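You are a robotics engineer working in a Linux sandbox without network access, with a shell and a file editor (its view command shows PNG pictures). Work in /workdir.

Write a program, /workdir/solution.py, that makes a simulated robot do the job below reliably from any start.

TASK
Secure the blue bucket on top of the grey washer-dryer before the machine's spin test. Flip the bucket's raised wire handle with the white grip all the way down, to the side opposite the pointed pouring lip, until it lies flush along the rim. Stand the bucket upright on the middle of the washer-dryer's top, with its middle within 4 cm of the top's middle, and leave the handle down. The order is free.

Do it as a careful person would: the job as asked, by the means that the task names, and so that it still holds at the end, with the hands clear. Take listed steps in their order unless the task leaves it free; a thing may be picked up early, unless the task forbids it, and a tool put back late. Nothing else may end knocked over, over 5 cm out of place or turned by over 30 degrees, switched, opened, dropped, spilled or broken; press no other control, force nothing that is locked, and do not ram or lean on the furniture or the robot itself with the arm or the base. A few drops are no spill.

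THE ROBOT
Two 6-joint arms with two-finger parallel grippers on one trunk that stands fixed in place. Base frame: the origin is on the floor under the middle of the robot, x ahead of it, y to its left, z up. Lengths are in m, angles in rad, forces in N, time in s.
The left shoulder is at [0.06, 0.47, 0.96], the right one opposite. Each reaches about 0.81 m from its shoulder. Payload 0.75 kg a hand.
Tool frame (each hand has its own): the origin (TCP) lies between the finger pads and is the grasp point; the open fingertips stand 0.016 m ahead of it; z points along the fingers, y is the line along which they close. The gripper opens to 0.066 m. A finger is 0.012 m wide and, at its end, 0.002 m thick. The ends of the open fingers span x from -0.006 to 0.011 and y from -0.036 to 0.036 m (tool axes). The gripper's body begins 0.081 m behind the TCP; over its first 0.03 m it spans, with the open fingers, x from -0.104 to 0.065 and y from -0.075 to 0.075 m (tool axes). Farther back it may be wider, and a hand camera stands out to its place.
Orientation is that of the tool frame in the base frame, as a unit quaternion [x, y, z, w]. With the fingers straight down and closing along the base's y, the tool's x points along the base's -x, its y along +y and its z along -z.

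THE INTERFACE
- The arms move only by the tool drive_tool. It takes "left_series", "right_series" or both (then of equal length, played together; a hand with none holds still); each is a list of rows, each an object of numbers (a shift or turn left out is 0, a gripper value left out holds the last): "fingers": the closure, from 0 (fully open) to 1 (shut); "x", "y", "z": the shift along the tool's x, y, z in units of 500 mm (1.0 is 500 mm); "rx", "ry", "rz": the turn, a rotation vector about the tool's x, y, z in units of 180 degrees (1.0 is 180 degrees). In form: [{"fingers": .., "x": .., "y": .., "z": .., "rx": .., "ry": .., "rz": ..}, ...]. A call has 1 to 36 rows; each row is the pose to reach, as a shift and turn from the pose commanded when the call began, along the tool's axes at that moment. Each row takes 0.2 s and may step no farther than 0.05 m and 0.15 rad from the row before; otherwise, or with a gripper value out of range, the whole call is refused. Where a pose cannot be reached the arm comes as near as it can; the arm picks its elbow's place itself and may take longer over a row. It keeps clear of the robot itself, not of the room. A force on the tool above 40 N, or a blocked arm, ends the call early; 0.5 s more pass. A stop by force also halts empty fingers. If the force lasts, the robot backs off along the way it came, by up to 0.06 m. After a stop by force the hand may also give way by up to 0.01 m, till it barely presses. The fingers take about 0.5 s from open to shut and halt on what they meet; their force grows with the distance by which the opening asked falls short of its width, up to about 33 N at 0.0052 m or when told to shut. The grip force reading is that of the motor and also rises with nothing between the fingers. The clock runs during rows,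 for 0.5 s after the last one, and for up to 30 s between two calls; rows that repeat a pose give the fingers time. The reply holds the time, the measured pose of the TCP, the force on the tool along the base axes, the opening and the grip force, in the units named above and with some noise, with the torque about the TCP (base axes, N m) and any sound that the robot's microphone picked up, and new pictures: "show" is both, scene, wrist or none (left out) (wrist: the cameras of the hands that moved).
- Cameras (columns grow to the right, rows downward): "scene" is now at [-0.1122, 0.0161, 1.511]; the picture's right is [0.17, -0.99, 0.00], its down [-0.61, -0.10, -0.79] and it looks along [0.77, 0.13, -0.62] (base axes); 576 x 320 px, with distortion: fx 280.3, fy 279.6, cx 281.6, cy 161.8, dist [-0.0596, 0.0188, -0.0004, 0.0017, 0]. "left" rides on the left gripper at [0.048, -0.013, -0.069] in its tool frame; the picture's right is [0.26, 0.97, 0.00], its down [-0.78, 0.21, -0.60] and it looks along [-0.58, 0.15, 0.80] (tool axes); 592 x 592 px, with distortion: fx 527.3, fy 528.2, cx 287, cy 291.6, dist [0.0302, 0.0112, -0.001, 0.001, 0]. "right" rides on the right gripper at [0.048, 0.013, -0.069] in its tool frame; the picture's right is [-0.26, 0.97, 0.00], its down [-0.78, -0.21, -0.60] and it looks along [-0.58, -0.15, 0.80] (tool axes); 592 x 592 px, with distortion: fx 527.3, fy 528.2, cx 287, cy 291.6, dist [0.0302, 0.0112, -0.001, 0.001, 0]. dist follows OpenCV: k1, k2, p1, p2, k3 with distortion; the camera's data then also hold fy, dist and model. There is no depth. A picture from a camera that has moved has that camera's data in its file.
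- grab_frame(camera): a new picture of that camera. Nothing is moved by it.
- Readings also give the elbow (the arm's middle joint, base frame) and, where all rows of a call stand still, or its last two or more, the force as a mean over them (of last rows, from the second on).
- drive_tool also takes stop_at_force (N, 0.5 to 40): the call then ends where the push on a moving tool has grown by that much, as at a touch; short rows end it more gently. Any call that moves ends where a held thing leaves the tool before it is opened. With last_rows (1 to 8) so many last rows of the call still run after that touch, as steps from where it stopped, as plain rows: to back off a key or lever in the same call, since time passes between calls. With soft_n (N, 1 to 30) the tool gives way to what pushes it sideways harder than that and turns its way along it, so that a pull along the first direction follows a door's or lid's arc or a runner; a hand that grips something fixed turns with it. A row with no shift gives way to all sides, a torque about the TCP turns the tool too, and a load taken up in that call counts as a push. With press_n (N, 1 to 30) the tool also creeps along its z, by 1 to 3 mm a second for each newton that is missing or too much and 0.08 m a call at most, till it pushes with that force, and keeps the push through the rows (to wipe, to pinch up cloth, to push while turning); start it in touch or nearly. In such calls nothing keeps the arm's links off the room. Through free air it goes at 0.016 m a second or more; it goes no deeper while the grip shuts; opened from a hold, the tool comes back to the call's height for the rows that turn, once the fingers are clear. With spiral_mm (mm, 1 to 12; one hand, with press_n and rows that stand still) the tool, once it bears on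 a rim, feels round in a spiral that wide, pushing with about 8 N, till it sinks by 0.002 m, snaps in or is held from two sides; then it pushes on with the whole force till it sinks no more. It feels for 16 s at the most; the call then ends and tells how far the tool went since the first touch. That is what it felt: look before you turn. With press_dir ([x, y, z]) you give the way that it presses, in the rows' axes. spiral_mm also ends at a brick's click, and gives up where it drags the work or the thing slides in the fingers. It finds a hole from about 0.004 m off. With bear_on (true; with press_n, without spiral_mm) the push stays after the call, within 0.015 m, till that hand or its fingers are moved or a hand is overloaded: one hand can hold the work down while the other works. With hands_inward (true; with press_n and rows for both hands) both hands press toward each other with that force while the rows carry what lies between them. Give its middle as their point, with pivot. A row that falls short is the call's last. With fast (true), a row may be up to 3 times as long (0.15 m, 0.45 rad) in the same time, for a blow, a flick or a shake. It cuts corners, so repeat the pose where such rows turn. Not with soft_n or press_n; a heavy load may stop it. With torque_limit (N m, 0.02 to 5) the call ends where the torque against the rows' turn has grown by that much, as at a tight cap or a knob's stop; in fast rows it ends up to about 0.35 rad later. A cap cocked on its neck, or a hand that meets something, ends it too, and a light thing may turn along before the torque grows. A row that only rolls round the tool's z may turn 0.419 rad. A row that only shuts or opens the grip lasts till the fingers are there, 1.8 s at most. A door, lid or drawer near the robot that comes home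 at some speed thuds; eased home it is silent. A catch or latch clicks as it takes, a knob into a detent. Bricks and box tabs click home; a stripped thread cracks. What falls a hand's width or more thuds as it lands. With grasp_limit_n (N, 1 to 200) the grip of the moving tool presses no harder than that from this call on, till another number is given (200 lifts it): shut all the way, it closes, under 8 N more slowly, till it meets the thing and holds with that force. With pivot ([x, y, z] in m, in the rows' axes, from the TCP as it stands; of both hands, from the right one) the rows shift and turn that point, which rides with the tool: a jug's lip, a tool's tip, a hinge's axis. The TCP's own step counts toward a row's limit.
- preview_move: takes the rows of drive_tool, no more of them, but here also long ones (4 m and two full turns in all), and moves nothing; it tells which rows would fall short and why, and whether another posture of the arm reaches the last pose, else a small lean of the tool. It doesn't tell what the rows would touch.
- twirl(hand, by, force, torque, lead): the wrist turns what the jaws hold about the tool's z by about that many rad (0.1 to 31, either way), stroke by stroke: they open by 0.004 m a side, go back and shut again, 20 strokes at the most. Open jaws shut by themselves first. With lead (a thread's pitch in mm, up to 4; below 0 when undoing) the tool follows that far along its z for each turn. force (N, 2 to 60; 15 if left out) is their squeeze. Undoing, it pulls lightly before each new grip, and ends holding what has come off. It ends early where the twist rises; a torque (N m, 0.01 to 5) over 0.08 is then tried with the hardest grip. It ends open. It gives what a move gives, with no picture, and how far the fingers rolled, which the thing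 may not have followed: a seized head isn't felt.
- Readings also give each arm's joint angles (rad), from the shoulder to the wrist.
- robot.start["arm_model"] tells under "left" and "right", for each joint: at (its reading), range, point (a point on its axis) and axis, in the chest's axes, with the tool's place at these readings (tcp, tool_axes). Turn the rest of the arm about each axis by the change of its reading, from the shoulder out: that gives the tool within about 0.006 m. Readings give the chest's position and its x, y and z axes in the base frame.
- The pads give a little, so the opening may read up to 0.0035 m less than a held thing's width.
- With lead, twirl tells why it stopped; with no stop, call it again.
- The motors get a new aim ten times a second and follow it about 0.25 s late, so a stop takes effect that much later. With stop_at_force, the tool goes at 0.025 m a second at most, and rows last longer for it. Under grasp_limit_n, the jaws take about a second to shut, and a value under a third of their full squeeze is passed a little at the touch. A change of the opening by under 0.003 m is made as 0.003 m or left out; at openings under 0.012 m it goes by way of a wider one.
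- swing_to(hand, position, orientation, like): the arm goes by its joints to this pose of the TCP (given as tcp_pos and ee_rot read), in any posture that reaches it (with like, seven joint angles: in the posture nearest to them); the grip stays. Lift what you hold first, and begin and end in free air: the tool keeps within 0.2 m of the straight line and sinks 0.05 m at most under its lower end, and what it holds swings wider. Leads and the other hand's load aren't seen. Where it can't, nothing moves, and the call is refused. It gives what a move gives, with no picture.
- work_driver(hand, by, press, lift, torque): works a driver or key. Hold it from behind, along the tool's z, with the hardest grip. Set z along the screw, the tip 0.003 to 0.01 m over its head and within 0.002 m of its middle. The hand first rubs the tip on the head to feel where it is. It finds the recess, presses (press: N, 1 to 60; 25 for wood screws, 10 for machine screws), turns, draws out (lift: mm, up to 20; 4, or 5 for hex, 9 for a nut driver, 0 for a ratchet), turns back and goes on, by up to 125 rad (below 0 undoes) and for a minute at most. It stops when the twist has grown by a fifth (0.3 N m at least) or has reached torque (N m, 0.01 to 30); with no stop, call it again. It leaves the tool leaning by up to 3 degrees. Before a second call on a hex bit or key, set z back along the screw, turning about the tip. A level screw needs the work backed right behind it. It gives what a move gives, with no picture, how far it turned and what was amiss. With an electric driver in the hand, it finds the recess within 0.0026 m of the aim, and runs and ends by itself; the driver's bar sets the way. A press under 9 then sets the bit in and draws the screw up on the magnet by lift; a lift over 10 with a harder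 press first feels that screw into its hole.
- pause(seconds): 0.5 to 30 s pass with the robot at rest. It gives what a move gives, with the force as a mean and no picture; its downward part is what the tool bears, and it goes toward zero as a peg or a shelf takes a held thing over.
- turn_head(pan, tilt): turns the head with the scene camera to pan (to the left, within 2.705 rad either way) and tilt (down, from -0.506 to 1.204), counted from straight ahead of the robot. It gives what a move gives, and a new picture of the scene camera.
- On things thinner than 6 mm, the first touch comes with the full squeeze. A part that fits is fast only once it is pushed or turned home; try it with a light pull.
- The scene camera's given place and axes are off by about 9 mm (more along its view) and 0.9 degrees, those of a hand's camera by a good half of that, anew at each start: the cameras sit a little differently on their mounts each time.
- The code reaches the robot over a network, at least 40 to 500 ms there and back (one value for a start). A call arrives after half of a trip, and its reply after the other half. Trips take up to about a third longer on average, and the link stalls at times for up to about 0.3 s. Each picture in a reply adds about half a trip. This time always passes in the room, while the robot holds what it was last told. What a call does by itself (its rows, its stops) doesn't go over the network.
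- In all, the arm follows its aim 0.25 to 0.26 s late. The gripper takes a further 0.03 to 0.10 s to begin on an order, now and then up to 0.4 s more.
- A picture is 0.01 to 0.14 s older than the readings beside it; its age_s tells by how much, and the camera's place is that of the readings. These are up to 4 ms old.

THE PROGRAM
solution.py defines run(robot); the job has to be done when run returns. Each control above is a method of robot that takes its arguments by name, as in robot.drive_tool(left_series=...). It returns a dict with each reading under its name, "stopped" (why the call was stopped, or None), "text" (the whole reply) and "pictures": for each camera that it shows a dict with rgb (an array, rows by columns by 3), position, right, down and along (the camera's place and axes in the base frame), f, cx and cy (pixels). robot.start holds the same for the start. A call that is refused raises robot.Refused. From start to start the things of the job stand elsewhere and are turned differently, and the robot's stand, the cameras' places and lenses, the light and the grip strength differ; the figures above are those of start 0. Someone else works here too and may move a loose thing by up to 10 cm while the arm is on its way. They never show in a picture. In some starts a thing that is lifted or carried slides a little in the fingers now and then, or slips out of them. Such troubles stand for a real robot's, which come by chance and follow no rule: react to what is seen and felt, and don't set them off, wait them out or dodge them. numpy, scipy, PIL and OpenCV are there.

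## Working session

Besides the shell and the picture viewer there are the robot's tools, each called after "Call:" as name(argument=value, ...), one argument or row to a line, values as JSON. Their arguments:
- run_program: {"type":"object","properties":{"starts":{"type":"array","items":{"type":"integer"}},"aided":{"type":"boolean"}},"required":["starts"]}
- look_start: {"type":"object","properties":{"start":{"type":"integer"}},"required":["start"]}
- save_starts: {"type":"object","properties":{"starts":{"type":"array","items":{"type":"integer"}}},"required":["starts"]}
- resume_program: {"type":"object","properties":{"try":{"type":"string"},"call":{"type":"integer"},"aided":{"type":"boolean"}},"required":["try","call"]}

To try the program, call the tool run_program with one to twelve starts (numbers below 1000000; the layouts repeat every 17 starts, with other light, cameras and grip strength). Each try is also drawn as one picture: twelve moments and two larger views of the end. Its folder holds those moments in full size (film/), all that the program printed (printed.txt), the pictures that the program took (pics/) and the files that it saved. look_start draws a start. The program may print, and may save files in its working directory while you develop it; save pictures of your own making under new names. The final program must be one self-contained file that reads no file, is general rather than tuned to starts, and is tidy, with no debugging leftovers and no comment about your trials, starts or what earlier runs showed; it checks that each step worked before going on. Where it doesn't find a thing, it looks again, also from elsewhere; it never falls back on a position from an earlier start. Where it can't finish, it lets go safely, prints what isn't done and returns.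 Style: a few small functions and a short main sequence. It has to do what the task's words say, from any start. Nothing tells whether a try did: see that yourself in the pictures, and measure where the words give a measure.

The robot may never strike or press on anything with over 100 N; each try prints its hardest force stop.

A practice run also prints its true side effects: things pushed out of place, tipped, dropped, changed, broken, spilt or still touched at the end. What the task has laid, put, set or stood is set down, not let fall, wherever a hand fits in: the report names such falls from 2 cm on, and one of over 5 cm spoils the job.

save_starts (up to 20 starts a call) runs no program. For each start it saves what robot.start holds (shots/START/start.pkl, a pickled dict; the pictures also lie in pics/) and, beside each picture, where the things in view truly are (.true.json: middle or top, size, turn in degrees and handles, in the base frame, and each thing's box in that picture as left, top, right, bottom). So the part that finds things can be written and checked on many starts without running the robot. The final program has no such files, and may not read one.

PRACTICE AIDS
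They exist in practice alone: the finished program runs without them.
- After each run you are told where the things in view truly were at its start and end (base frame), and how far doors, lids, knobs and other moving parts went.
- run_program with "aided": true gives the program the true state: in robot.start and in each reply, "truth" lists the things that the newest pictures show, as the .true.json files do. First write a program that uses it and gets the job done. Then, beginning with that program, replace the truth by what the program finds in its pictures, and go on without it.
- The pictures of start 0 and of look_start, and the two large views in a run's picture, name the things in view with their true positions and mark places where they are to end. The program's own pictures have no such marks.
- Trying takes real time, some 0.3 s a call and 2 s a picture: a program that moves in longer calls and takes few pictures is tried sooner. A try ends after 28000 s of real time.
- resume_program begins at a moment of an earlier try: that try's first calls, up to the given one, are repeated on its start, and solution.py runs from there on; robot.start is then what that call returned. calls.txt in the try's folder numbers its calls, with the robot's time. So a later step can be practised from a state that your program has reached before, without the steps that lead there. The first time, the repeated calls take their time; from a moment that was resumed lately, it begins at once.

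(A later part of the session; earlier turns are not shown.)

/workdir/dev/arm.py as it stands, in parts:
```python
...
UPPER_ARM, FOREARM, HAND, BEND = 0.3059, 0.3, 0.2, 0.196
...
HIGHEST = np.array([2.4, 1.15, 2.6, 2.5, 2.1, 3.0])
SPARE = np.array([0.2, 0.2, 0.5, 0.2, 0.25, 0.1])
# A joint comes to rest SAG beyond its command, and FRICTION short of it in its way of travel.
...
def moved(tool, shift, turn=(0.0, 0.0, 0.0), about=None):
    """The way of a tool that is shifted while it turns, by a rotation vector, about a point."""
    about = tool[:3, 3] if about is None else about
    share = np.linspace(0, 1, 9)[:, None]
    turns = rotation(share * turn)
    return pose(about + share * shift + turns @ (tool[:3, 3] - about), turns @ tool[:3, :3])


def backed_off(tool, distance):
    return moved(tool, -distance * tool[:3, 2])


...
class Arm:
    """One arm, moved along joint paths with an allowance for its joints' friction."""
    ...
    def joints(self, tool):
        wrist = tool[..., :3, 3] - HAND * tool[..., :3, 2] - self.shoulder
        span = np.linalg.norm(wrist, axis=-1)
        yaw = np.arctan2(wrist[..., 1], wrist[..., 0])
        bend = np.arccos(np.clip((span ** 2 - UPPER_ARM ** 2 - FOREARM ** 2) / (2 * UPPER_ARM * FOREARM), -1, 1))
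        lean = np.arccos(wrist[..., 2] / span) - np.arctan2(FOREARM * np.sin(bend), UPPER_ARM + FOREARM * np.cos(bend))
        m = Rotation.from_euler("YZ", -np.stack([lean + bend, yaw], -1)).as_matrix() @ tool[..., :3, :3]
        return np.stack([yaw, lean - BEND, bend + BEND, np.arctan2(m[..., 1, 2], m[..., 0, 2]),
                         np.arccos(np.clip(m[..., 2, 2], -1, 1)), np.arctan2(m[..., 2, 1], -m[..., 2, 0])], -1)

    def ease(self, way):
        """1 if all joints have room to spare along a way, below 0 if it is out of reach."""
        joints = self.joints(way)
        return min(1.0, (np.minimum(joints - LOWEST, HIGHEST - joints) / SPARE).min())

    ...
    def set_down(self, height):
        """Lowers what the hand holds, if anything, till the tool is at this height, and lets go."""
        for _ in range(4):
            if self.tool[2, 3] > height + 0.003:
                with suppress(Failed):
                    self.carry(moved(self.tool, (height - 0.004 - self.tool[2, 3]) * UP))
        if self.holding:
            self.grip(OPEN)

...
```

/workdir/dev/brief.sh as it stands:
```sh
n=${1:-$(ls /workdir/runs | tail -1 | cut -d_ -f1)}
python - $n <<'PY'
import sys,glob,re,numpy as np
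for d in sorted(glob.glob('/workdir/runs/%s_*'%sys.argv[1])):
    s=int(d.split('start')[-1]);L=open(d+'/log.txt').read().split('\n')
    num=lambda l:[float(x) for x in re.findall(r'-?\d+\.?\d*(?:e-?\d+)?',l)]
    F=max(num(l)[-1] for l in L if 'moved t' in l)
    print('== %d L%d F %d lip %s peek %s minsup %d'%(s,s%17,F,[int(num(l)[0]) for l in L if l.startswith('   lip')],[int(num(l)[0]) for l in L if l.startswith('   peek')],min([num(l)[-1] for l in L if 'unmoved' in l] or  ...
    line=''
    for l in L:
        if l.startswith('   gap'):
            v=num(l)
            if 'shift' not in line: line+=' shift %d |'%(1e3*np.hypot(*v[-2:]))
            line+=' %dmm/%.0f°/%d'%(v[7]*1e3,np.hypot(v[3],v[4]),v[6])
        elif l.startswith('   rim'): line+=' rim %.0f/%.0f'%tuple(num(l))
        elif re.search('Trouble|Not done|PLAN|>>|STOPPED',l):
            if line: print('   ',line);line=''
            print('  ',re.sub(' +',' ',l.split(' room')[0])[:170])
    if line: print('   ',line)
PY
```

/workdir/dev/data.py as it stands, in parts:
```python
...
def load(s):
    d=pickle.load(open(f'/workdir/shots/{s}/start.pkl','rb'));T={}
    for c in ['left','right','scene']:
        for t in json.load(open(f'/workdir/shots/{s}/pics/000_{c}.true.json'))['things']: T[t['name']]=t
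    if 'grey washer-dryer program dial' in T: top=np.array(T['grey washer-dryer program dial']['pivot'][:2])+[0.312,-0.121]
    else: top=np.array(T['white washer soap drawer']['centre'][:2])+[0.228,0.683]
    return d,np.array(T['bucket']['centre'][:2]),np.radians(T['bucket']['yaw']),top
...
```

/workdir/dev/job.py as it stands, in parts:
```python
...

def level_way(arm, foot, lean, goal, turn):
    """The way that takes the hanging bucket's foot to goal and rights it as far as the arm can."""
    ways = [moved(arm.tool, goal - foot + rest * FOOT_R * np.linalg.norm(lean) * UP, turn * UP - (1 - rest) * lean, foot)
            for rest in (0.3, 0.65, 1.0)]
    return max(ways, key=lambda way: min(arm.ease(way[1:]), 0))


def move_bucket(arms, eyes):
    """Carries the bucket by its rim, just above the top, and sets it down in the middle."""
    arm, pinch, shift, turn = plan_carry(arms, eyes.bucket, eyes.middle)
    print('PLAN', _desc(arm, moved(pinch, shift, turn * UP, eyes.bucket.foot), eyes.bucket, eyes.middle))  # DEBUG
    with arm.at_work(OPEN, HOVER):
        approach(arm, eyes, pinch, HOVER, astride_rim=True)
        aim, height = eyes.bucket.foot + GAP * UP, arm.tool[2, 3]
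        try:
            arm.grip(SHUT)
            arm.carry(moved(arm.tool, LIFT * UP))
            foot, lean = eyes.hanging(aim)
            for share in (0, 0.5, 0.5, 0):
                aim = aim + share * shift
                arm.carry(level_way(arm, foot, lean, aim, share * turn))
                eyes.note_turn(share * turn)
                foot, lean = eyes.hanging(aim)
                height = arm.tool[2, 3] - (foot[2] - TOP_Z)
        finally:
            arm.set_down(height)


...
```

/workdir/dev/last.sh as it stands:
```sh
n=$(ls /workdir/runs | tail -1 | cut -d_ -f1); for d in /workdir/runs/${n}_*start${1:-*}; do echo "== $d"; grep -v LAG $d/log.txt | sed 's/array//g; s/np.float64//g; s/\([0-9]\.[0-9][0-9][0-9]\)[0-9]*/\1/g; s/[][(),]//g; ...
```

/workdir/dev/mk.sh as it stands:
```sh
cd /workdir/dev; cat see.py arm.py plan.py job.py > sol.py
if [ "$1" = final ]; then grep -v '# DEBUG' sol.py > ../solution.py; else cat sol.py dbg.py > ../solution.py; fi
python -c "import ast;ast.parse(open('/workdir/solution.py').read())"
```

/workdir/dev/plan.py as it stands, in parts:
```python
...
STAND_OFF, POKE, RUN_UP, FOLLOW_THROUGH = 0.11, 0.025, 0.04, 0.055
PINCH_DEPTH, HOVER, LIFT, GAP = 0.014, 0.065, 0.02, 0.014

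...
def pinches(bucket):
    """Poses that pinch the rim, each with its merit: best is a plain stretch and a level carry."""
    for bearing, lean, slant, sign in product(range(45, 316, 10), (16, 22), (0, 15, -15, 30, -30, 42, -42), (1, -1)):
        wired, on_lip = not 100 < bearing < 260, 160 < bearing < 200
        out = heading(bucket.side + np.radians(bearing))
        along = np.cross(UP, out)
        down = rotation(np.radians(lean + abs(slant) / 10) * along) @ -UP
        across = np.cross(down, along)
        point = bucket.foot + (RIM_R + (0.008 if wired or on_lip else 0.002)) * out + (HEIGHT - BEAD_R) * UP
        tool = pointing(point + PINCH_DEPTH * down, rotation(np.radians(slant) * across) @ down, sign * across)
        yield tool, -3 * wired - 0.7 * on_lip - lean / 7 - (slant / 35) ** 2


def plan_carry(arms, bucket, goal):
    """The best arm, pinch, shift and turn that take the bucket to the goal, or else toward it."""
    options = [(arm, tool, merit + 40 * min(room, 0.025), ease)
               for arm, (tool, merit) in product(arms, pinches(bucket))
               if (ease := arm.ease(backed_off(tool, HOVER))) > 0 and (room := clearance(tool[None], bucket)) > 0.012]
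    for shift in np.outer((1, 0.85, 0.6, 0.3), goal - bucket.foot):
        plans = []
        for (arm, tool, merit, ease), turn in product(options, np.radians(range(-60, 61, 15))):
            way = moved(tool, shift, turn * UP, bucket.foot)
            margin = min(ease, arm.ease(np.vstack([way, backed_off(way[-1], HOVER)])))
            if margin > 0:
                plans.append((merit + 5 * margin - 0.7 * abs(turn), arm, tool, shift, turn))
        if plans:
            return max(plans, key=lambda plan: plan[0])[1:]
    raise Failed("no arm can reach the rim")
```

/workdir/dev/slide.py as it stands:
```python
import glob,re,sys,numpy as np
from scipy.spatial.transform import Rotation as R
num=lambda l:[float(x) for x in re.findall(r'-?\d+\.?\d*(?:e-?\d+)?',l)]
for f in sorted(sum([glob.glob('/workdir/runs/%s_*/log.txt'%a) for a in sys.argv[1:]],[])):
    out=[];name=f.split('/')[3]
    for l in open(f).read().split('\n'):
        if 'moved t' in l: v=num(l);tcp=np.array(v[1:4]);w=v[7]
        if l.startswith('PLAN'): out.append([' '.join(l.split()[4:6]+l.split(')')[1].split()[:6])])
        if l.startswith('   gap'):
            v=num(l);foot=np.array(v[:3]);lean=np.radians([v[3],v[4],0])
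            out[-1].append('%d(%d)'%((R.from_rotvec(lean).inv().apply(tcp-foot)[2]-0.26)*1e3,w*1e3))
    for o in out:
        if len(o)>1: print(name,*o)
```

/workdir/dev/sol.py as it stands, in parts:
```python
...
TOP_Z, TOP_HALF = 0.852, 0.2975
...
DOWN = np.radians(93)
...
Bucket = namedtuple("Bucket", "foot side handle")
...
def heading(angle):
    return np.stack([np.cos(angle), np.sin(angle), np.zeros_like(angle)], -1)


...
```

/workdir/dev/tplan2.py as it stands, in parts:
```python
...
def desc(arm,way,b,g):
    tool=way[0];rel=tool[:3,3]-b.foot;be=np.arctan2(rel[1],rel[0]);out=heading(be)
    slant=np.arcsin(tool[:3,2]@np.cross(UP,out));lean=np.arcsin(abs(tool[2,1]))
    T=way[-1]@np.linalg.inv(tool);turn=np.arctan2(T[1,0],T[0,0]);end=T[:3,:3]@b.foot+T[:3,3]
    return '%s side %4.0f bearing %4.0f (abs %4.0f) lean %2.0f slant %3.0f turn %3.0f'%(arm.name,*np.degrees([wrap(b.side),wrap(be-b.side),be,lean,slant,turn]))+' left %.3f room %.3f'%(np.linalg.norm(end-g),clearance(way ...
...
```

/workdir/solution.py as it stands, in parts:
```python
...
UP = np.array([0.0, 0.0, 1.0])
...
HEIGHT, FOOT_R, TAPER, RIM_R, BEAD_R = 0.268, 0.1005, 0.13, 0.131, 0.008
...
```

View /workdir/dev/m0.png

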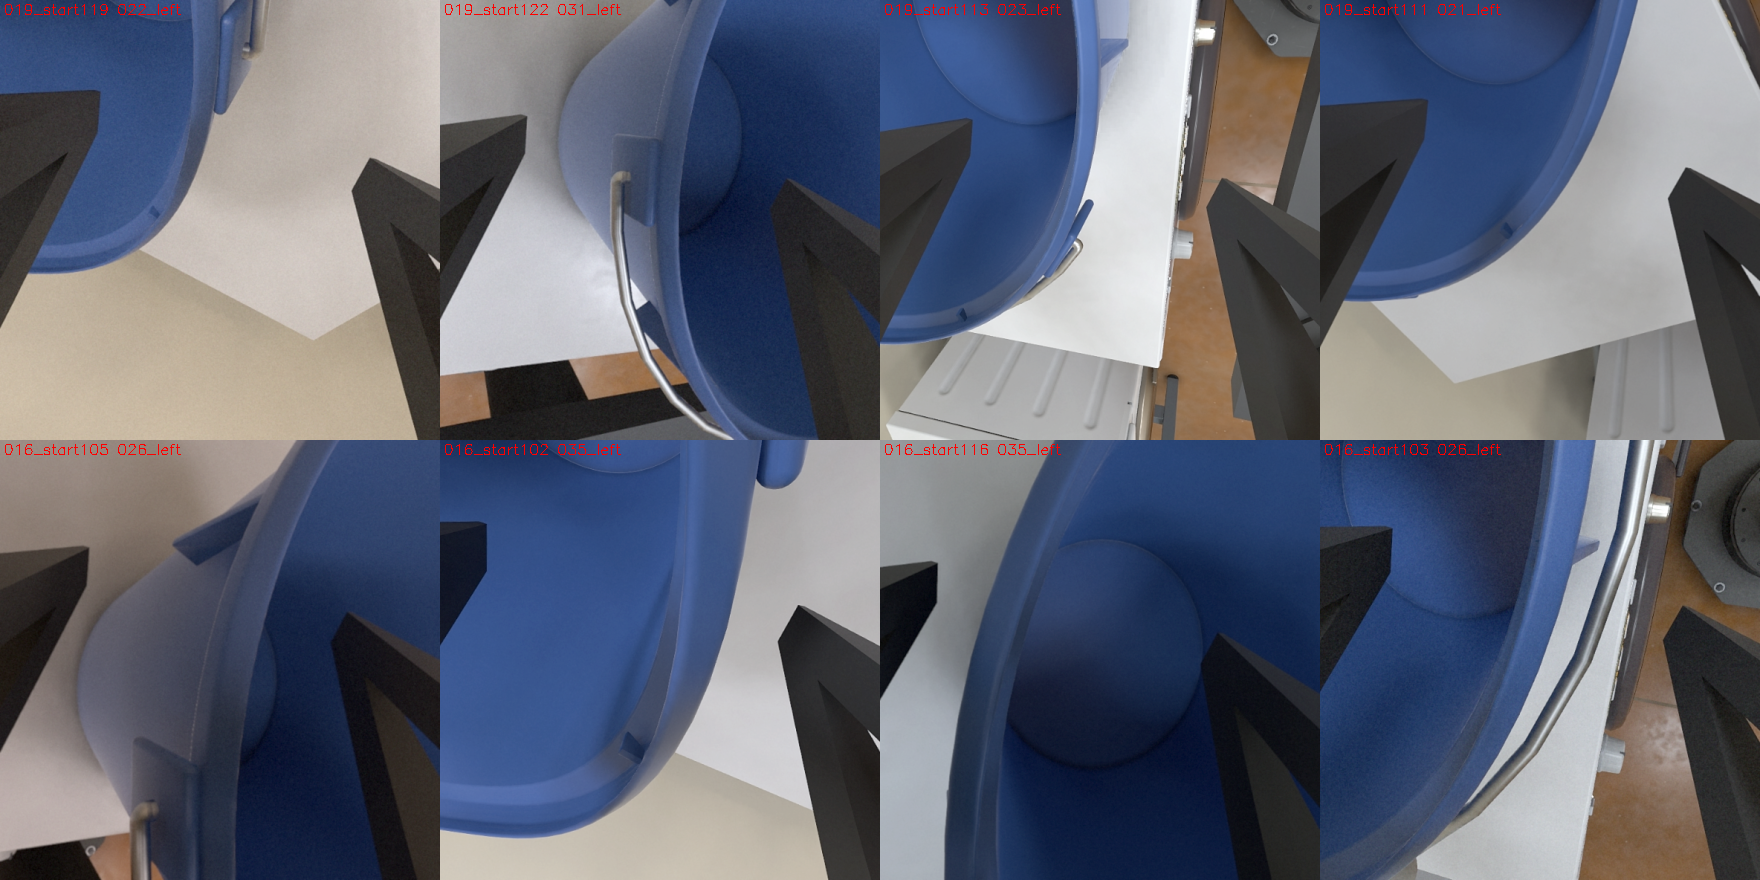

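```bash
cd /workdir/dev && python - <<'EOF'
def sub(path, old, new):
    s = open(path).read()
    assert s.count(old) == 1, (path, old, s.count(old))
    open(path, 'w').write(s.replace(old, new))
sub('plan.py','= 0.014, 0.065, 0.02, 0.014','= 0.024, 0.075, 0.02, 0.014')
sub('plan.py','''        wired, on_lip = not 100 < bearing < 260, 160 < bearing < 200
''','''        off_lip = abs(bearing - 180)
        wired, on_lip, by_ear = off_lip > 80, off_lip < 20, np.exp(-((off_lip - 90) / 20) ** 2)
''')
sub('plan.py','-3 * wired - 0.7 * on_lip - lean','-3 * wired - 0.7 * on_lip - 7 * by_ear - lean')
sub('arm.py','''        bend = np.arccos(np.clip((span ** 2 - UPPER_ARM ** 2 - FOREARM ** 2) / (2 * UPPER_ARM * FOREARM), -1, 1))
''','''        stretch = (span ** 2 - UPPER_ARM ** 2 - FOREARM ** 2) / (2 * UPPER_ARM * FOREARM)
        bend = np.arccos(np.clip(stretch, -1, 0.98))
''')
s=open('job.py').read()
a,b=s.index('def level_way'),s.index('def move_bucket')
s=s[:a]+'''def level_way(arm, foot, lean, goal, turn):
    """The way that takes the hanging bucket's foot to goal and rights it as far as the arm can."""
    tilt = np.linalg.norm(lean)
    for share in np.array([1.0, 0.5, 0.0]) * (1 - 0.04 / max(tilt, 0.04)):
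        way = moved(arm.tool, goal - foot + (1 - share) * tilt * FOOT_R * UP, turn * UP - share * lean, foot)
        if arm.ease(backed_off(way[-1], HOVER)) > 0.2:
            break
    return way


'''+s[b:]
open('job.py','w').write(s)
EOF
cat tplan2.py; sh mk.sh && cat e7.py >> ../solution.py
```

```text
from sol import *
from data import *
import time,types,sys
np.set_printoptions(precision=2,suppress=True,linewidth=200)
def desc(arm,way,b,g):
    tool=way[0];rel=tool[:3,3]-b.foot;be=np.arctan2(rel[1],rel[0]);out=heading(be)
    slant=np.arcsin(tool[:3,2]@np.cross(UP,out));lean=np.arcsin(abs(tool[2,1]))
    T=way[-1]@np.linalg.inv(tool);turn=np.arctan2(T[1,0],T[0,0]);end=T[:3,:3]@b.foot+T[:3,3]
    return '%s side %4.0f bearing %4.0f (abs %4.0f) lean %2.0f slant %3.0f turn %3.0f'%(arm.name,*np.degrees([wrap(b.side),wrap(be-b.side),be,lean,slant,turn]))+' left %.3f room %.3f'%(np.linalg.norm(end-g),clearance(way[:1],b))+str(arm.joints(tool))+str(arm.joints(way[-1]))
if __name__=='__main__':
  for s in range(17):
    d,c,yaw,top=load(s);r=types.SimpleNamespace(start=d);arms=[Arm(r,'left'),Arm(r,'right')]
    b=Bucket(np.r_[c,TOP_Z],yaw-np.pi/2,DOWN);g=np.r_[top-[0.013,0],TOP_Z];t=time.time()
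    try: arm,way=plan_carry(arms,b,g)
    except Failed as e: print(s,e);continue
    print(s,desc(arm,way,b,g),'%.1fs'%(time.time()-t))
```

Call:
run_program(
  starts=[119,122,113,120],
  aided=true,
)

```text
start 119: the program ran to its end; ended at 62 s after 31 calls; force stops 5, the hardest at 40 N; side effects: none; picture: runs/020_start119/film.png
truly, at the start (base frame, m): bucket handle middle [0.466, 0.072, 1.23], turned to 0.0 degrees (shut 93.0, open -93.0); bucket middle [0.466, 0.072, 0.984], turned -72.0 degrees; grey washer-dryer power button middle [0.337, 0.391, 0.817], slid to -0.0 (shut 0.0, open 0.002); masking tape strip middle [0.368, -0.478, 0.792], turned -90.0 degrees; grey washer-dryer program dial middle [0.327, 0.336, 0.797], turned to 45.0 degrees (shut 0.0, open 315.0); white washer soap drawer middle [0.423, -0.468, 0.77], slid to 0.0 (shut 0.0, open 0.17); masking tape strip middle [0.338, 0.221, 0.831], turned -90.0 degrees; grey washer-dryer delay button middle [0.337, 0.267, 0.784], slid to -0.0 (shut 0.0, open 0.002); white washer program dial middle [0.358, -0.669, 0.777], turned to 108.0 degrees (shut 0.0, open 324.0); grey washer-dryer rinse plus button middle [0.337, 0.233, 0.784], slid to -0.0 (shut 0.0, open 0.002)
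truly, at the end (base frame, m): bucket handle middle [0.419, 0.129, 1.09], turned to 93.0 degrees (shut 93.0, open -93.0); bucket middle [0.549, 0.158, 0.984], turned -77.0 degrees; grey washer-dryer top top [0.651, 0.215, 0.852], turned -90.0 degrees; masking tape strip middle [0.368, -0.478, 0.792], turned -90.0 degrees; white washer soap drawer middle [0.423, -0.468, 0.77], slid to 0.0 (shut 0.0, open 0.17); white washer program dial middle [0.358, -0.669, 0.777], turned to 108.0 degrees (shut 0.0, open 324.0)
truly, parts that move: bucket handle turns from 93 (shut) to -93 (open) degrees: 0 at the start, 0 to 93 on the way, 93 at the end; grey washer-dryer power button slides from 0 (shut) to 2 (open) mm: -0 at the start, -0 to -0 on the way, -0 at the end; grey washer-dryer program dial turns from 0 (shut) to 315 (open) degrees: 45 at the start, 45 to 45 on the way, 45 at the end; white washer soap drawer slides from 0 (shut) to 170 (open) mm: 0 at the start, 0 to 0 on the way, 0 at the end; grey washer-dryer delay button slides from 0 (shut) to 2 (open) mm: -0 at the start, -0 to -0 on the way, -0 at the end; white washer program dial turns from 0 (shut) to 324 (open) degrees: 108 at the start, 108 to 108 on the way, 108 at the end; grey washer-dryer rinse plus button slides from 0 (shut) to 2 (open) mm: -0 at the start, -0 to -0 on the way, -0 at the end; grey washer-dryer spin dial turns from -90 (shut) to 90 (open) degrees: 30 at the start, 30 to 30 on the way, 30 at the end

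start 122: the program ran to its end; ended at 124 s after 58 calls; force stops 1, the hardest at 40 N; side effects: none; picture: runs/020_start122/film.png
truly, at the start (base frame, m): bucket handle middle [0.421, -0.006, 1.23], turned to 0.0 degrees (shut 93.0, open -93.0); bucket middle [0.421, -0.006, 0.984], turned -84.0 degrees; slim washer power button middle [0.326, 0.679, 0.801], slid to -0.0 (shut 0.0, open 0.002); masking tape strip middle [0.318, -0.678, 0.792], turned -90.0 degrees; slim washer prewash button middle [0.326, 0.713, 0.799], slid to -0.0 (shut 0.0, open 0.002); white washer soap drawer middle [0.373, -0.668, 0.77], slid to 0.0 (shut 0.0, open 0.17)
truly, at the end (base frame, m): bucket handle middle [0.261, -0.008, 1.09], turned to 93.0 degrees (shut 93.0, open -93.0); bucket middle [0.394, -0.007, 0.984], turned -89.0 degrees; masking tape strip middle [0.318, -0.678, 0.792], turned -90.0 degrees; white washer soap drawer middle [0.373, -0.668, 0.77], slid to 0.0 (shut 0.0, open 0.17)
truly, parts that move: bucket handle turns from 93 (shut) to -93 (open) degrees: 0 at the start, 0 to 93 on the way, 93 at the end; slim washer power button slides from 0 (shut) to 2 (open) mm: -0 at the start, -0 to -0 on the way, -0 at the end; slim washer prewash button slides from 0 (shut) to 2 (open) mm: -0 at the start, -0 to -0 on the way, -0 at the end; white washer soap drawer slides from 0 (shut) to 170 (open) mm: 0 at the start, 0 to 0 on the way, 0 at the end; grey washer-dryer program dial turns from 0 (shut) to 315 (open) degrees: 45 at the start, 45 to 45 on the way, 45 at the end; grey washer-dryer delay button slides from 0 (shut) to 2 (open) mm: -0 at the start, -0 to -0 on the way, -0 at the end; grey washer-dryer spin dial turns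 from -90 (shut) to 90 (open) degrees: 30 at the start, 30 to 30 on the way, 30 at the end

start 113: the program ran to its end; ended at 128 s after 57 calls; force stops 0; side effects: none; picture: runs/020_start113/film.png
truly, at the start (base frame, m): bucket handle middle [0.447, 0.07, 1.23], turned to 0.0 degrees (shut 93.0, open -93.0); bucket middle [0.447, 0.07, 0.984], turned 150.0 degrees; masking tape strip middle [0.318, -0.478, 0.792], turned -90.0 degrees; grey washer-dryer program dial middle [0.277, 0.336, 0.797], turned to 45.0 degrees (shut 0.0, open 315.0); white washer soap drawer middle [0.373, -0.468, 0.77], slid to 0.0 (shut 0.0, open 0.17); masking tape strip middle [0.288, 0.221, 0.831], turned -90.0 degrees; white washer program dial middle [0.308, -0.669, 0.777], turned to 108.0 degrees (shut 0.0, open 324.0)
truly, at the end (base frame, m): bucket handle middle [0.525, 0.174, 1.09], turned to 93.0 degrees (shut 93.0, open -93.0); bucket middle [0.452, 0.062, 0.984], turned 147.0 degrees; masking tape strip middle [0.318, -0.478, 0.792], turned -90.0 degrees; white washer soap drawer middle [0.373, -0.468, 0.77], slid to 0.0 (shut 0.0, open 0.17); white washer program dial middle [0.308, -0.669, 0.777], turned to 108.0 degrees (shut 0.0, open 324.0)
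truly, parts that move: bucket handle turns from 93 (shut) to -93 (open) degrees: 0 at the start, 0 to 93 on the way, 93 at the end; grey washer-dryer program dial turns from 0 (shut) to 315 (open) degrees: 45 at the start, 45 to 45 on the way, 45 at the end; white washer soap drawer slides from 0 (shut) to 170 (open) mm: 0 at the start, 0 to 0 on the way, 0 at the end; white washer program dial turns from 0 (shut) to 324 (open) degrees: 108 at the start, 108 to 108 on the way, 108 at the end; grey washer-dryer spin dial turns from -90 (shut) to 90 (open) degrees: 30 at the start, 30 to 30 on the way, 30 at the end; grey washer-dryer drum light button slides from 0 (shut) to 2 (open) mm: -0 at the start, -0 to -0 on the way, -0 at the end; grey washer-dryer start button slides from 0 (shut) to 2 (open) mm: -0 at the start, -0 to -0 on the way, -0 at the end; grey washer-dryer prewash button slides from 0 (shut) to 2 (open) mm: -0 at the start, -0 to -0 on the way, -0 at the end

start 120: the program ran to its end; ended at 118 s after 55 calls; force stops 0; side effects: none; picture: runs/020_start120/film.png
truly, at the start (base frame, m): bucket handle middle [0.49, 0.047, 1.23], turned to 0.0 degrees (shut 93.0, open -93.0); bucket middle [0.49, 0.047, 0.984], turned -156.0 degrees; grey washer-dryer power button middle [0.337, 0.341, 0.817], slid to -0.0 (shut 0.0, open 0.002); masking tape strip middle [0.368, -0.528, 0.792], turned -90.0 degrees; grey washer-dryer program dial middle [0.327, 0.286, 0.797], turned to 45.0 degrees (shut 0.0, open 315.0); white washer soap drawer middle [0.423, -0.518, 0.77], slid to 0.0 (shut 0.0, open 0.17); masking tape strip middle [0.338, 0.171, 0.831], turned -90.0 degrees
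truly, at the end (base frame, m): bucket handle middle [0.436, 0.172, 1.09], turned to 93.0 degrees (shut 93.0, open -93.0); bucket middle [0.498, 0.055, 0.984], turned -152.0 degrees
truly, parts that move: bucket handle turns from 93 (shut) to -93 (open) degrees: 0 at the start, 0 to 93 on the way, 93 at the end; grey washer-dryer power button slides from 0 (shut) to 2 (open) mm: -0 at the start, -0 to -0 on the way, -0 at the end; grey washer-dryer program dial turns from 0 (shut) to 315 (open) degrees: 45 at the start, 45 to 45 on the way, 45 at the end; white washer soap drawer slides from 0 (shut) to 170 (open) mm: 0 at the start, 0 to 0 on the way, 0 at the end; grey washer-dryer spin dial turns from -90 (shut) to 90 (open) degrees: 30 at the start, 30 to 30 on the way, 30 at the end; grey washer-dryer start button slides from 0 (shut) to 2 (open) mm: -0 at the start, -0 to -0 on the way, -0 at the end; grey washer-dryer prewash button slides from 0 (shut) to 2 (open) mm: -0 at the start, -0 to -0 on the way, -0 at the end; grey washer-dryer rinse plus button slides from 0 (shut) to 2 (open) mm: -0 at the start, -0 to -0 on the way, -0 at the end
```

```bash
cd /workdir && python dev/slide.py 020; sh dev/brief.sh 020; cd dev; sh mk.sh
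```

```text
020_start113 bearing 125 lean 18 slant 15 turn 0 -17(7) -20(7) -17(7) -18(7) -17(7) -17(7) -17(7) -18(7) -16(7) -16(7) -17(7) -16(7) -19(7) -19(7) -18(7)
020_start119 bearing -125 lean 18 slant -15 turn 15 -30(4)
020_start120 bearing 45 lean 18 slant 15 turn 0 -25(6) -26(6) -24(6) -25(6) -24(6) -20(6) -24(6) -21(6) -23(6) -25(6) -23(6) -26(6) -23(5) -24(5) -24(5)
020_start122 bearing -135 lean 19 slant -30 turn 15 -33(7) -31(7) -33(7) -26(6) -24(6) -20(6) -24(6) -21(6) -25(5) -18(5) -25(5) -20(5) -23(6) -17(5) -15(5)
== 113 L11 F 35 lip [22, 16] peek [] minsup 71
   PLAN left side 62 bearing 125 (abs -173) lean 18 slant 15 turn 0 left 0.101
     rim -6/16 shift 9 | 21mm/3°/78 27mm/3°/91 22mm/4°/78 26mm/4°/88 24mm/4°/79 22mm/3°/70 25mm/3°/79 24mm/3°/73 22mm/3°/75 24mm/4°/76 24mm/3°/79 24mm/4°/76 23mm/3°/78 28mm/3°/92 24mm/4°/78
== 119 L0 F 31 lip [24, 13] peek [] minsup 83
   PLAN left side -158 bearing -125 (abs 77) lean 18 slant -15 turn 15 left 0.112
     rim -3/16 shift 20 | 28mm/4°/81
    STOPPED stopped in row 19 (left hand): the force on the tool passed its limit at 40 N (the readings are from after the stop); the commanded pose is now the measured one
   Trouble the left arm was stopped: stopped in row 19 (left hand): the force on the tool passed its limit at 40 N (the readings are from after the stop); the commanded pose
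    STOPPED stopped in row 6 (left hand): the force on the tool passed its limit at 40 N (the readings are from after the stop); the commanded pose is now the measured one
    STOPPED stopped in row 2 (left hand): the force on the tool passed its limit at 40 N (the readings are from after the stop); the commanded pose is now the measured one
    STOPPED stopped in row 6 (left hand): the force on the tool passed its limit at 40 N (the readings are from after the stop); the commanded pose is now the measured one
    STOPPED stopped in row 2 (left hand): the force on the tool passed its limit at 40 N (the readings are from after the stop); the commanded pose is now the measured one
== 120 L1 F 32 lip [45, 27] peek [] minsup 75
   PLAN left side 114 bearing 45 (abs 159) lean 18 slant 15 turn 0 left 0.095
     rim 3/18 shift 8 | 23mm/0°/74 32mm/1°/85 28mm/1°/76 32mm/1°/85 29mm/1°/77 29mm/4°/69 30mm/1°/77 28mm/3°/67 29mm/2°/76 33mm/2°/81 27mm/2°/79 34mm/1°/79 28mm/2°/78 32mm/1°/83 28mm/1°/80
== 122 L3 F 38 lip [20, 18] peek [] minsup 61
   PLAN left side -172 bearing -135 (abs 53) lean 19 slant -30 turn 15 left 0.083
     rim 4/10 shift 31 | 33mm/2°/77 25mm/2°/79 31mm/1°/76 14mm/3°/69 20mm/3°/71 20mm/5°/71 22mm/4°/72 16mm/4°/67 24mm/3°/72 14mm/5°/78 19mm/2°/71 18mm/6°/76 9mm/4°/66 1mm/8°/73 -7mm/7°/45
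    STOPPED stopped in row 2 (left hand): the force on the tool passed its limit at 40 N (the readings are from after the stop); the commanded pose is now the measured one
```

```bash
cd /workdir && sh dev/last.sh 119 | grep -v -e unmoved -e allow | sed -n '/PLAN/,$p' | head -32; python - <<'EOF'
import glob,re,numpy as np
num=lambda l:[float(x) for x in re.findall(r'-?\d+\.?\d*(?:e-?\d+)?',l)]
rows=[]
for f in sorted(glob.glob('runs/01[89]_*/log.txt')+glob.glob('runs/020_*/log.txt')):
    L=open(f).read().split('\n');s=int(f.split('start')[1].split('/')[0])
    for i,l in enumerate(L):
        if 'moved t' in l:
            v=num(l);J=num(L[i+1])
            rows.append([s,v[7],v[8],*J[:6],*J[12:18]])
R=np.array(rows);held=(R[:,1]>0.002)&(R[:,1]<0.03)
for s in np.unique(R[:,0]):
    m=held&(R[:,0]==s)
    print(int(s),' '.join('%.1f:%d'%(e,R[m&(abs(R[:,5]-e)<0.05),2].max()) for e in np.arange(0.5,1.6,0.1) if (m&(abs(R[:,5]-e)<0.05)).any()))
EOF
```

```text
PLAN left side -158 bearing -125 abs 77 lean 18 slant -15 turn 15 left 0.112 room 0.031-0.481 0.27 1.167 -0.222 1.372 -0.287-0.317 0.309 1.109 -0.188 1.371 -0.388
 moved t 33.2 tcp 0.472 0.226 1.148 err mm 3.1 -0.5 -9.9 w 0.066 F 26.0
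 J -0.43 0.257 0.982 -0.255 1.594 -0.298 dJ -0.012 -0.014 -0.014 0.024 0.007 -0.003 travel -1. 1. -1. -1. 1. -1. Fv -20.1 9.4 -14.4
 moved t 35.1 tcp 0.473 0.22 1.144 err mm 0.7 0.5 2.7 w 0.066 F 15.0
 J -0.453 0.241 1.023 -0.221 1.539 -0.295 dJ 0.001 0.002 0.006 -0.006 0. -0.001 travel -1. -1. 1. 1. -1. 1. Fv 12.7 -5.7 5.3
 rim -2.7 16.064
 moved t 37.9 tcp 0.483 0.198 1.087 err mm 0.3 0. -3. w 0.066 F 9.0
 J -0.487 0.275 1.166 -0.218 1.369 -0.295 dJ 0.001 -0.002 -0.007 -0.002 0.005 0.002 travel -1. 1. 1. 1. -1. 1. Fv 3.5 -1.8 8.3
 TRUE 0.454 0.066 0.993 side -2.9 tilt 5 z 0.845 1.14 grip 0.315 0.04 1.104 93.0
 TRUE 0.452 0.068 1.019 side -2.91 tilt 4 z 0.872 1.166 grip 0.313 0.042 1.131 93.0
 moved t 41.4 tcp 0.483 0.198 1.11 err mm -0.7 0.6 -2.7 w 0.004 F 31.0
 J -0.49 0.307 1.035 -0.206 1.483 -0.303 dJ -0. -0.003 -0.003 -0.001 -0.005 -0.008 travel -1. 1. -1. 1. 1. -1. Fv -22.4 11.2 -17.8
 gap 0.44 0.066 0.887 -3.323 -1.15 0. 81.982 0.028 rimshift -0.02 0.003
 STOPPED stopped in row 19 left hand: the force on the tool passed its limit at 40 N the readings are from after the stop; the commanded pose is now the measured one
 TRUE 0.543 0.142 1.019 side -2.9 tilt 4 z 0.872 1.166 grip 0.405 0.114 1.131 93.0
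Trouble the left arm was stopped: stopped in row 19 left hand: the force on the tool passed its limit at 40 N the readings are from after the stop; the commanded pose is 
 STOPPED stopped in row 6 left hand: the force on the tool passed its limit at 40 N the readings are from after the stop; the commanded pose is now the measured one
 TRUE 0.542 0.145 1.01 side -2.9 tilt 4 z 0.865 1.156 grip 0.404 0.116 1.122 93.0
 STOPPED stopped in row 2 left hand: the force on the tool passed its limit at 40 N the readings are from after the stop; the commanded pose is now the measured one
 TRUE 0.543 0.148 1.007 side -2.9 tilt 3 z 0.863 1.15 grip 0.405 0.118 1.118 93.0
 STOPPED stopped in row 6 left hand: the force on the tool passed its limit at 40 N the readings are from after the stop; the commanded pose is now the measured one
 TRUE 0.544 0.152 0.999 side -2.9 tilt 3 z 0.858 1.141 grip 0.406 0.121 1.11 93.0
 STOPPED stopped in row 2 left hand: the force on the tool passed its limit at 40 N the readings are from after the stop; the commanded pose is now the measured one
 TRUE 0.545 0.155 0.997 side -2.9 tilt 2 z 0.858 1.136 grip 0.406 0.123 1.107 93.0
 TRUE 0.549 0.158 0.984 side -2.91 tilt 0 z 0.852 1.117 grip 0.406 0.126 1.089 93.0
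 moved t 55.6 tcp 0.547 0.305 1.167 err mm -3.4 0.7 14.1 w 0.066 F 29.0
 J -0.232 0.567 0.396 -0.258 1.891 -0.148 dJ -0.001 0.025 0. 0.004 0.004 0.003 travel 1. -1. -1. -1. 1. -1. Fv 24.5 -7.1 13.2
 moved t 62.0 tcp 0.493 0.603 1.403 err mm -4.8 -2.3 3.4 w 0.066 F 7.0
 J 0.296 -0.21 1.244 0.009 0.618 -0.001 dJ 0.004 0.01 0.006 -0.009 -0.018 0.001 travel 1. -1. 1. 1. -1. 1. Fv -1.6 -0.1 -7.1
111 1.1:28 1.2:27 1.4:23
113 0.7:35 0.9:32 1.0:28 1.1:28 1.2:25 1.3:35
119 1.0:32 1.2:28 1.3:23 1.4:31 1.5:21
120 1.0:32 1.1:30 1.2:27 1.3:22
122 0.6:37 0.7:37 0.9:33 1.0:30 1.1:28 1.2:38 1.3:25
127 0.7:35 0.8:32 1.1:27 1.2:25 1.3:23
```

```bash
cd /workdir/dev && python - <<'EOF'
def sub(path, old, new):
    s = open(path).read()
    assert s.count(old) == 1, (path, old, s.count(old))
    open(path, 'w').write(s.replace(old, new))
sub('plan.py','-3 * wired -','-1.5 * wired -')
sub('plan.py','merit + 5 * margin','merit + 8 * margin')
sub('arm.py','for _ in range(4):','for _ in range(8):')
sub('arm.py','[0.2, 0.2, 0.5, 0.2, 0.25, 0.1]','[0.2, 0.2, 0.55, 0.2, 0.25, 0.1]')
s=open('tplan2.py').read()
s=s[:s.index("if __name__")]+'''
def one(a):
    s,k=a;rng=np.random.default_rng(s*100+k)
    d,c,yaw,top=load(s);r=types.SimpleNamespace(start=d);arms=[Arm(r,'left'),Arm(r,'right')]
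    g=np.r_[top-[0.013,0],TOP_Z];f=np.r_[c,TOP_Z]
    if k: f=g+np.clip(f+heading(rng.uniform(0,6.28))*rng.uniform(0.03,0.1)-g,-0.2,0.2); e=np.r_[rng.normal(0,0.012,2),0]; f=f+e;g=g+e
    b=Bucket(f,yaw-np.pi/2,DOWN);t=time.process_time()
    try: arm,pinch,shift,turn=plan_carry(arms,b,g)
    except Failed as e: return (-1,'%d %d %s %s'%(s,k,f,e))
    way=moved(pinch,shift,turn*UP,b.foot);el=arm.joints(way)[:,2].min()
    return el,'%2d %d '%(s,k)+str(f[:2])+desc(arm,way,b,g).split('[')[0]+' elbow %.2f %.1fs'%(el,time.process_time()-t)
if __name__=='__main__':
    from multiprocessing import Pool
    with Pool() as p:
        for r in p.map(one,[(s,0) for s in range(17)]): print(r[1])
        R=sorted(p.map(one,[(s,k) for s in range(17) for k in range(1,9)]))
        print('moved, worst');[print(r[1]) for r in R[:14]]
        print('right arm',sum('right' in r[1] for r in R),'of',len(R))
'''
open('tplan2.py','w').write(s)
EOF
sh mk.sh; nproc; OMP_NUM_THREADS=1 python tplan2.py
```

```text
2
 0 0 [0.47 0.07]left side -162 bearing -135 (abs   63) lean 19 slant -30 turn  30 left 0.000 room 0.013 elbow 0.99 0.7s
 1 0 [0.49 0.05]left side  114 bearing   45 (abs  159) lean 19 slant  30 turn  15 left 0.000 room 0.025 elbow 1.20 0.5s
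 2 0 [0.45 0.14]left side -103 bearing -145 (abs  112) lean 18 slant -15 turn  -0 left 0.000 room 0.031 elbow 1.28 0.7s
 3 0 [ 0.42 -0.01]left side -174 bearing -125 (abs   61) lean 25 slant -30 turn  45 left 0.000 room 0.016 elbow 0.99 0.7s
 4 0 [0.57 0.11]left side -119 bearing -145 (abs   96) lean 19 slant -30 turn  -0 left 0.000 room 0.028 elbow 1.23 0.4s
 5 0 [0.45 0.07]left side   63 bearing  125 (abs -172) lean 18 slant  15 turn   0 left 0.000 room 0.035 elbow 1.20 0.6s
 6 0 [0.48 0.13]left side  -31 bearing -155 (abs  174) lean 16 slant   0 turn  -0 left 0.000 room 0.034 elbow 1.22 0.6s
 7 0 [0.49 0.1 ]left side -110 bearing -155 (abs   95) lean 19 slant -30 turn   0 left 0.000 room 0.028 elbow 1.15 0.5s
 8 0 [0.54 0.14]left side -104 bearing -155 (abs  101) lean 19 slant -30 turn   0 left 0.000 room 0.028 elbow 1.13 0.5s
 9 0 [0.42 0.02]left side  -18 bearing  155 (abs  137) lean 18 slant -15 turn   0 left 0.000 room 0.031 elbow 1.25 0.8s
10 0 [0.48 0.17]left side  -95 bearing -155 (abs  110) lean 18 slant -15 turn   0 left 0.000 room 0.031 elbow 1.20 0.6s
11 0 [0.45 0.07]left side   60 bearing  125 (abs -175) lean 18 slant  15 turn   0 left 0.000 room 0.035 elbow 1.27 0.6s
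12 0 [0.51 0.06]left side -127 bearing -135 (abs   98) lean 18 slant -15 turn  15 left 0.000 room 0.031 elbow 1.13 0.5s
13 0 [0.51 0.15]left side -126 bearing -135 (abs   99) lean 18 slant -15 turn  15 left 0.000 room 0.031 elbow 1.25 0.5s
14 0 [0.53 0.04]left side -131 bearing -145 (abs   84) lean 19 slant -30 turn   0 left 0.000 room 0.028 elbow 0.98 0.6s
15 0 [0.56 0.08]left side -124 bearing -135 (abs  101) lean 19 slant -30 turn   0 left 0.000 room 0.028 elbow 1.25 0.4s
16 0 [0.47 0.07]left side -123 bearing -135 (abs  102) lean 18 slant -15 turn  15 left 0.000 room 0.031 elbow 1.19 0.5s
moved, worst
15 5 [0.63 0.08]left side -124 bearing -135 (abs  101) lean 25 slant -30 turn   0 left 0.000 room 0.029 elbow 0.97 0.6s
15 7 [0.6  0.04]left side -124 bearing -135 (abs  101) lean 25 slant -30 turn   0 left 0.000 room 0.029 elbow 0.97 0.6s
 7 1 [0.58 0.03]left side -110 bearing -145 (abs  105) lean 19 slant -30 turn  -0 left 0.000 room 0.028 elbow 0.98 0.4s
 3 5 [ 0.42 -0.08]left side -174 bearing -125 (abs   61) lean 20 slant -42 turn  30 left 0.000 room 0.016 elbow 0.98 0.5s
 3 8 [ 0.38 -0.07]left side -174 bearing -125 (abs   61) lean 19 slant -30 turn  45 left 0.000 room 0.028 elbow 0.98 0.6s
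 0 2 [0.46 0.09]left side -162 bearing -135 (abs   63) lean 19 slant -30 turn  30 left 0.000 room 0.013 elbow 0.99 0.7s
 8 1 [0.61 0.18]left side -104 bearing -155 (abs  101) lean 19 slant -30 turn   0 left 0.000 room 0.028 elbow 0.99 0.4s
 3 3 [0.42 0.05]left side -174 bearing -135 (abs   51) lean 25 slant -30 turn  45 left 0.000 room 0.015 elbow 0.99 0.5s
14 2 [0.47 0.05]left side -131 bearing -145 (abs   84) lean 19 slant -30 turn   0 left 0.000 room 0.028 elbow 0.99 0.6s
 1 8 [ 0.56 -0.03]left side  114 bearing   45 (abs  159) lean 25 slant  30 turn  15 left 0.000 room 0.025 elbow 0.99 0.4s
14 1 [ 0.52 -0.  ]left side -131 bearing -145 (abs   84) lean 19 slant -30 turn   0 left 0.000 room 0.028 elbow 1.00 0.5s
16 5 [ 0.54 -0.01]left side -123 bearing -145 (abs   92) lean 19 slant -30 turn   0 left 0.000 room 0.028 elbow 1.00 0.5s
 7 7 [0.47 0.04]left side -110 bearing -155 (abs   95) lean 19 slant -30 turn   0 left 0.000 room 0.028 elbow 1.00 0.6s
 7 2 [0.54 0.1 ]left side -110 bearing -155 (abs   95) lean 19 slant -30 turn   0 left 0.000 room 0.028 elbow 1.00 0.6s
right arm 1 of 136
```

```bash
cd /workdir/dev && python - <<'EOF'
def sub(path, old, new):
    s = open(path).read()
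    assert s.count(old) == 1, (path, old, s.count(old))
    open(path, 'w').write(s.replace(old, new))
sub('plan.py','''                plans.append((merit + 8 * margin - 0.7 * abs(turn), arm''','''                strain = max(0.0, LOADED_ELBOW - arm.joints(way)[:, 2].min())
                plans.append((merit + 3 * margin - 12 * strain - 0.7 * abs(turn), arm''')
sub('plan.py','''= 0.024, 0.075, 0.02, 0.014
''','''= 0.024, 0.075, 0.02, 0.014
# A loaded elbow that is straighter than this brings the force reading near its limit.
LOADED_ELBOW = 1.2
''')
sub('arm.py','[0.2, 0.2, 0.55, 0.2, 0.25, 0.1]','[0.2, 0.2, 0.5, 0.2, 0.25, 0.1]')
EOF
sh mk.sh; OMP_NUM_THREADS=1 python tplan2.py | head -26
```

```text
 0 0 [0.47 0.07]left side -162 bearing -135 (abs   63) lean 19 slant -30 turn  45 left 0.000 room 0.013 elbow 1.20 0.6s
 1 0 [0.49 0.05]left side  114 bearing   45 (abs  159) lean 19 slant  30 turn  15 left 0.000 room 0.025 elbow 1.20 0.6s
 2 0 [0.45 0.14]left side -103 bearing -145 (abs  112) lean 18 slant -15 turn  -0 left 0.000 room 0.031 elbow 1.28 0.7s
 3 0 [ 0.42 -0.01]left side -174 bearing  -45 (abs  141) lean 26 slant  42 turn  30 left 0.000 room 0.020 elbow 1.20 0.7s
 4 0 [0.57 0.11]left side -119 bearing -145 (abs   96) lean 19 slant -30 turn  -0 left 0.000 room 0.028 elbow 1.23 0.5s
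 5 0 [0.45 0.07]left side   63 bearing  125 (abs -172) lean 18 slant  15 turn   0 left 0.000 room 0.035 elbow 1.20 0.8s
 6 0 [0.48 0.13]left side  -31 bearing -155 (abs  174) lean 16 slant   0 turn  -0 left 0.000 room 0.034 elbow 1.22 0.8s
 7 0 [0.49 0.1 ]left side -110 bearing -145 (abs  105) lean 19 slant -30 turn  -0 left 0.000 room 0.028 elbow 1.24 0.8s
 8 0 [0.54 0.14]left side -104 bearing -145 (abs  111) lean 19 slant -30 turn   0 left 0.000 room 0.028 elbow 1.23 0.7s
 9 0 [0.42 0.02]left side  -18 bearing  155 (abs  137) lean 18 slant -15 turn   0 left 0.000 room 0.031 elbow 1.25 0.9s
10 0 [0.48 0.17]left side  -95 bearing -155 (abs  110) lean 18 slant -15 turn   0 left 0.000 room 0.031 elbow 1.20 0.6s
11 0 [0.45 0.07]left side   60 bearing  125 (abs -175) lean 18 slant  15 turn   0 left 0.000 room 0.035 elbow 1.27 0.7s
12 0 [0.51 0.06]left side -127 bearing -125 (abs  108) lean 18 slant -15 turn  15 left 0.000 room 0.031 elbow 1.22 0.7s
13 0 [0.51 0.15]left side -126 bearing -135 (abs   99) lean 18 slant -15 turn  15 left 0.000 room 0.031 elbow 1.25 0.7s
14 0 [0.53 0.04]left side -131 bearing -135 (abs   94) lean 19 slant -30 turn  15 left 0.000 room 0.027 elbow 1.22 0.6s
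15 0 [0.56 0.08]left side -124 bearing -135 (abs  101) lean 19 slant -30 turn   0 left 0.000 room 0.028 elbow 1.25 0.6s
16 0 [0.47 0.07]left side -123 bearing -145 (abs   92) lean 18 slant -15 turn  30 left 0.000 room 0.031 elbow 1.22 0.7s
moved, worst
 3 5 [ 0.42 -0.08]left side -174 bearing -125 (abs   61) lean 26 slant -42 turn  45 left 0.000 room 0.017 elbow 1.11 0.6s
 3 1 [0.37 0.01]left side -174 bearing -125 (abs   61) lean 20 slant -42 turn  30 left 0.000 room 0.016 elbow 1.12 0.8s
 7 2 [0.54 0.1 ]left side -110 bearing -135 (abs  115) lean 19 slant -30 turn  -0 left 0.000 room 0.028 elbow 1.13 0.7s
 4 1 [0.56 0.04]left side -119 bearing -135 (abs  106) lean 19 slant -30 turn  -0 left 0.000 room 0.027 elbow 1.13 0.5s
 3 7 [ 0.39 -0.07]left side -174 bearing -125 (abs   61) lean 26 slant -42 turn  45 left 0.000 room 0.017 elbow 1.13 0.7s
 7 7 [0.47 0.04]left side -110 bearing -135 (abs  115) lean 19 slant -30 turn  -0 left 0.000 room 0.028 elbow 1.15 0.6s
 1 8 [ 0.56 -0.03]left side  114 bearing   55 (abs  169) lean 26 slant  42 turn  -0 left 0.000 room 0.019 elbow 1.16 0.5s
 1 6 [0.53 0.04]left side  114 bearing   45 (abs  159) lean 19 slant  30 turn  15 left 0.000 room 0.025 elbow 1.16 0.6s
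```

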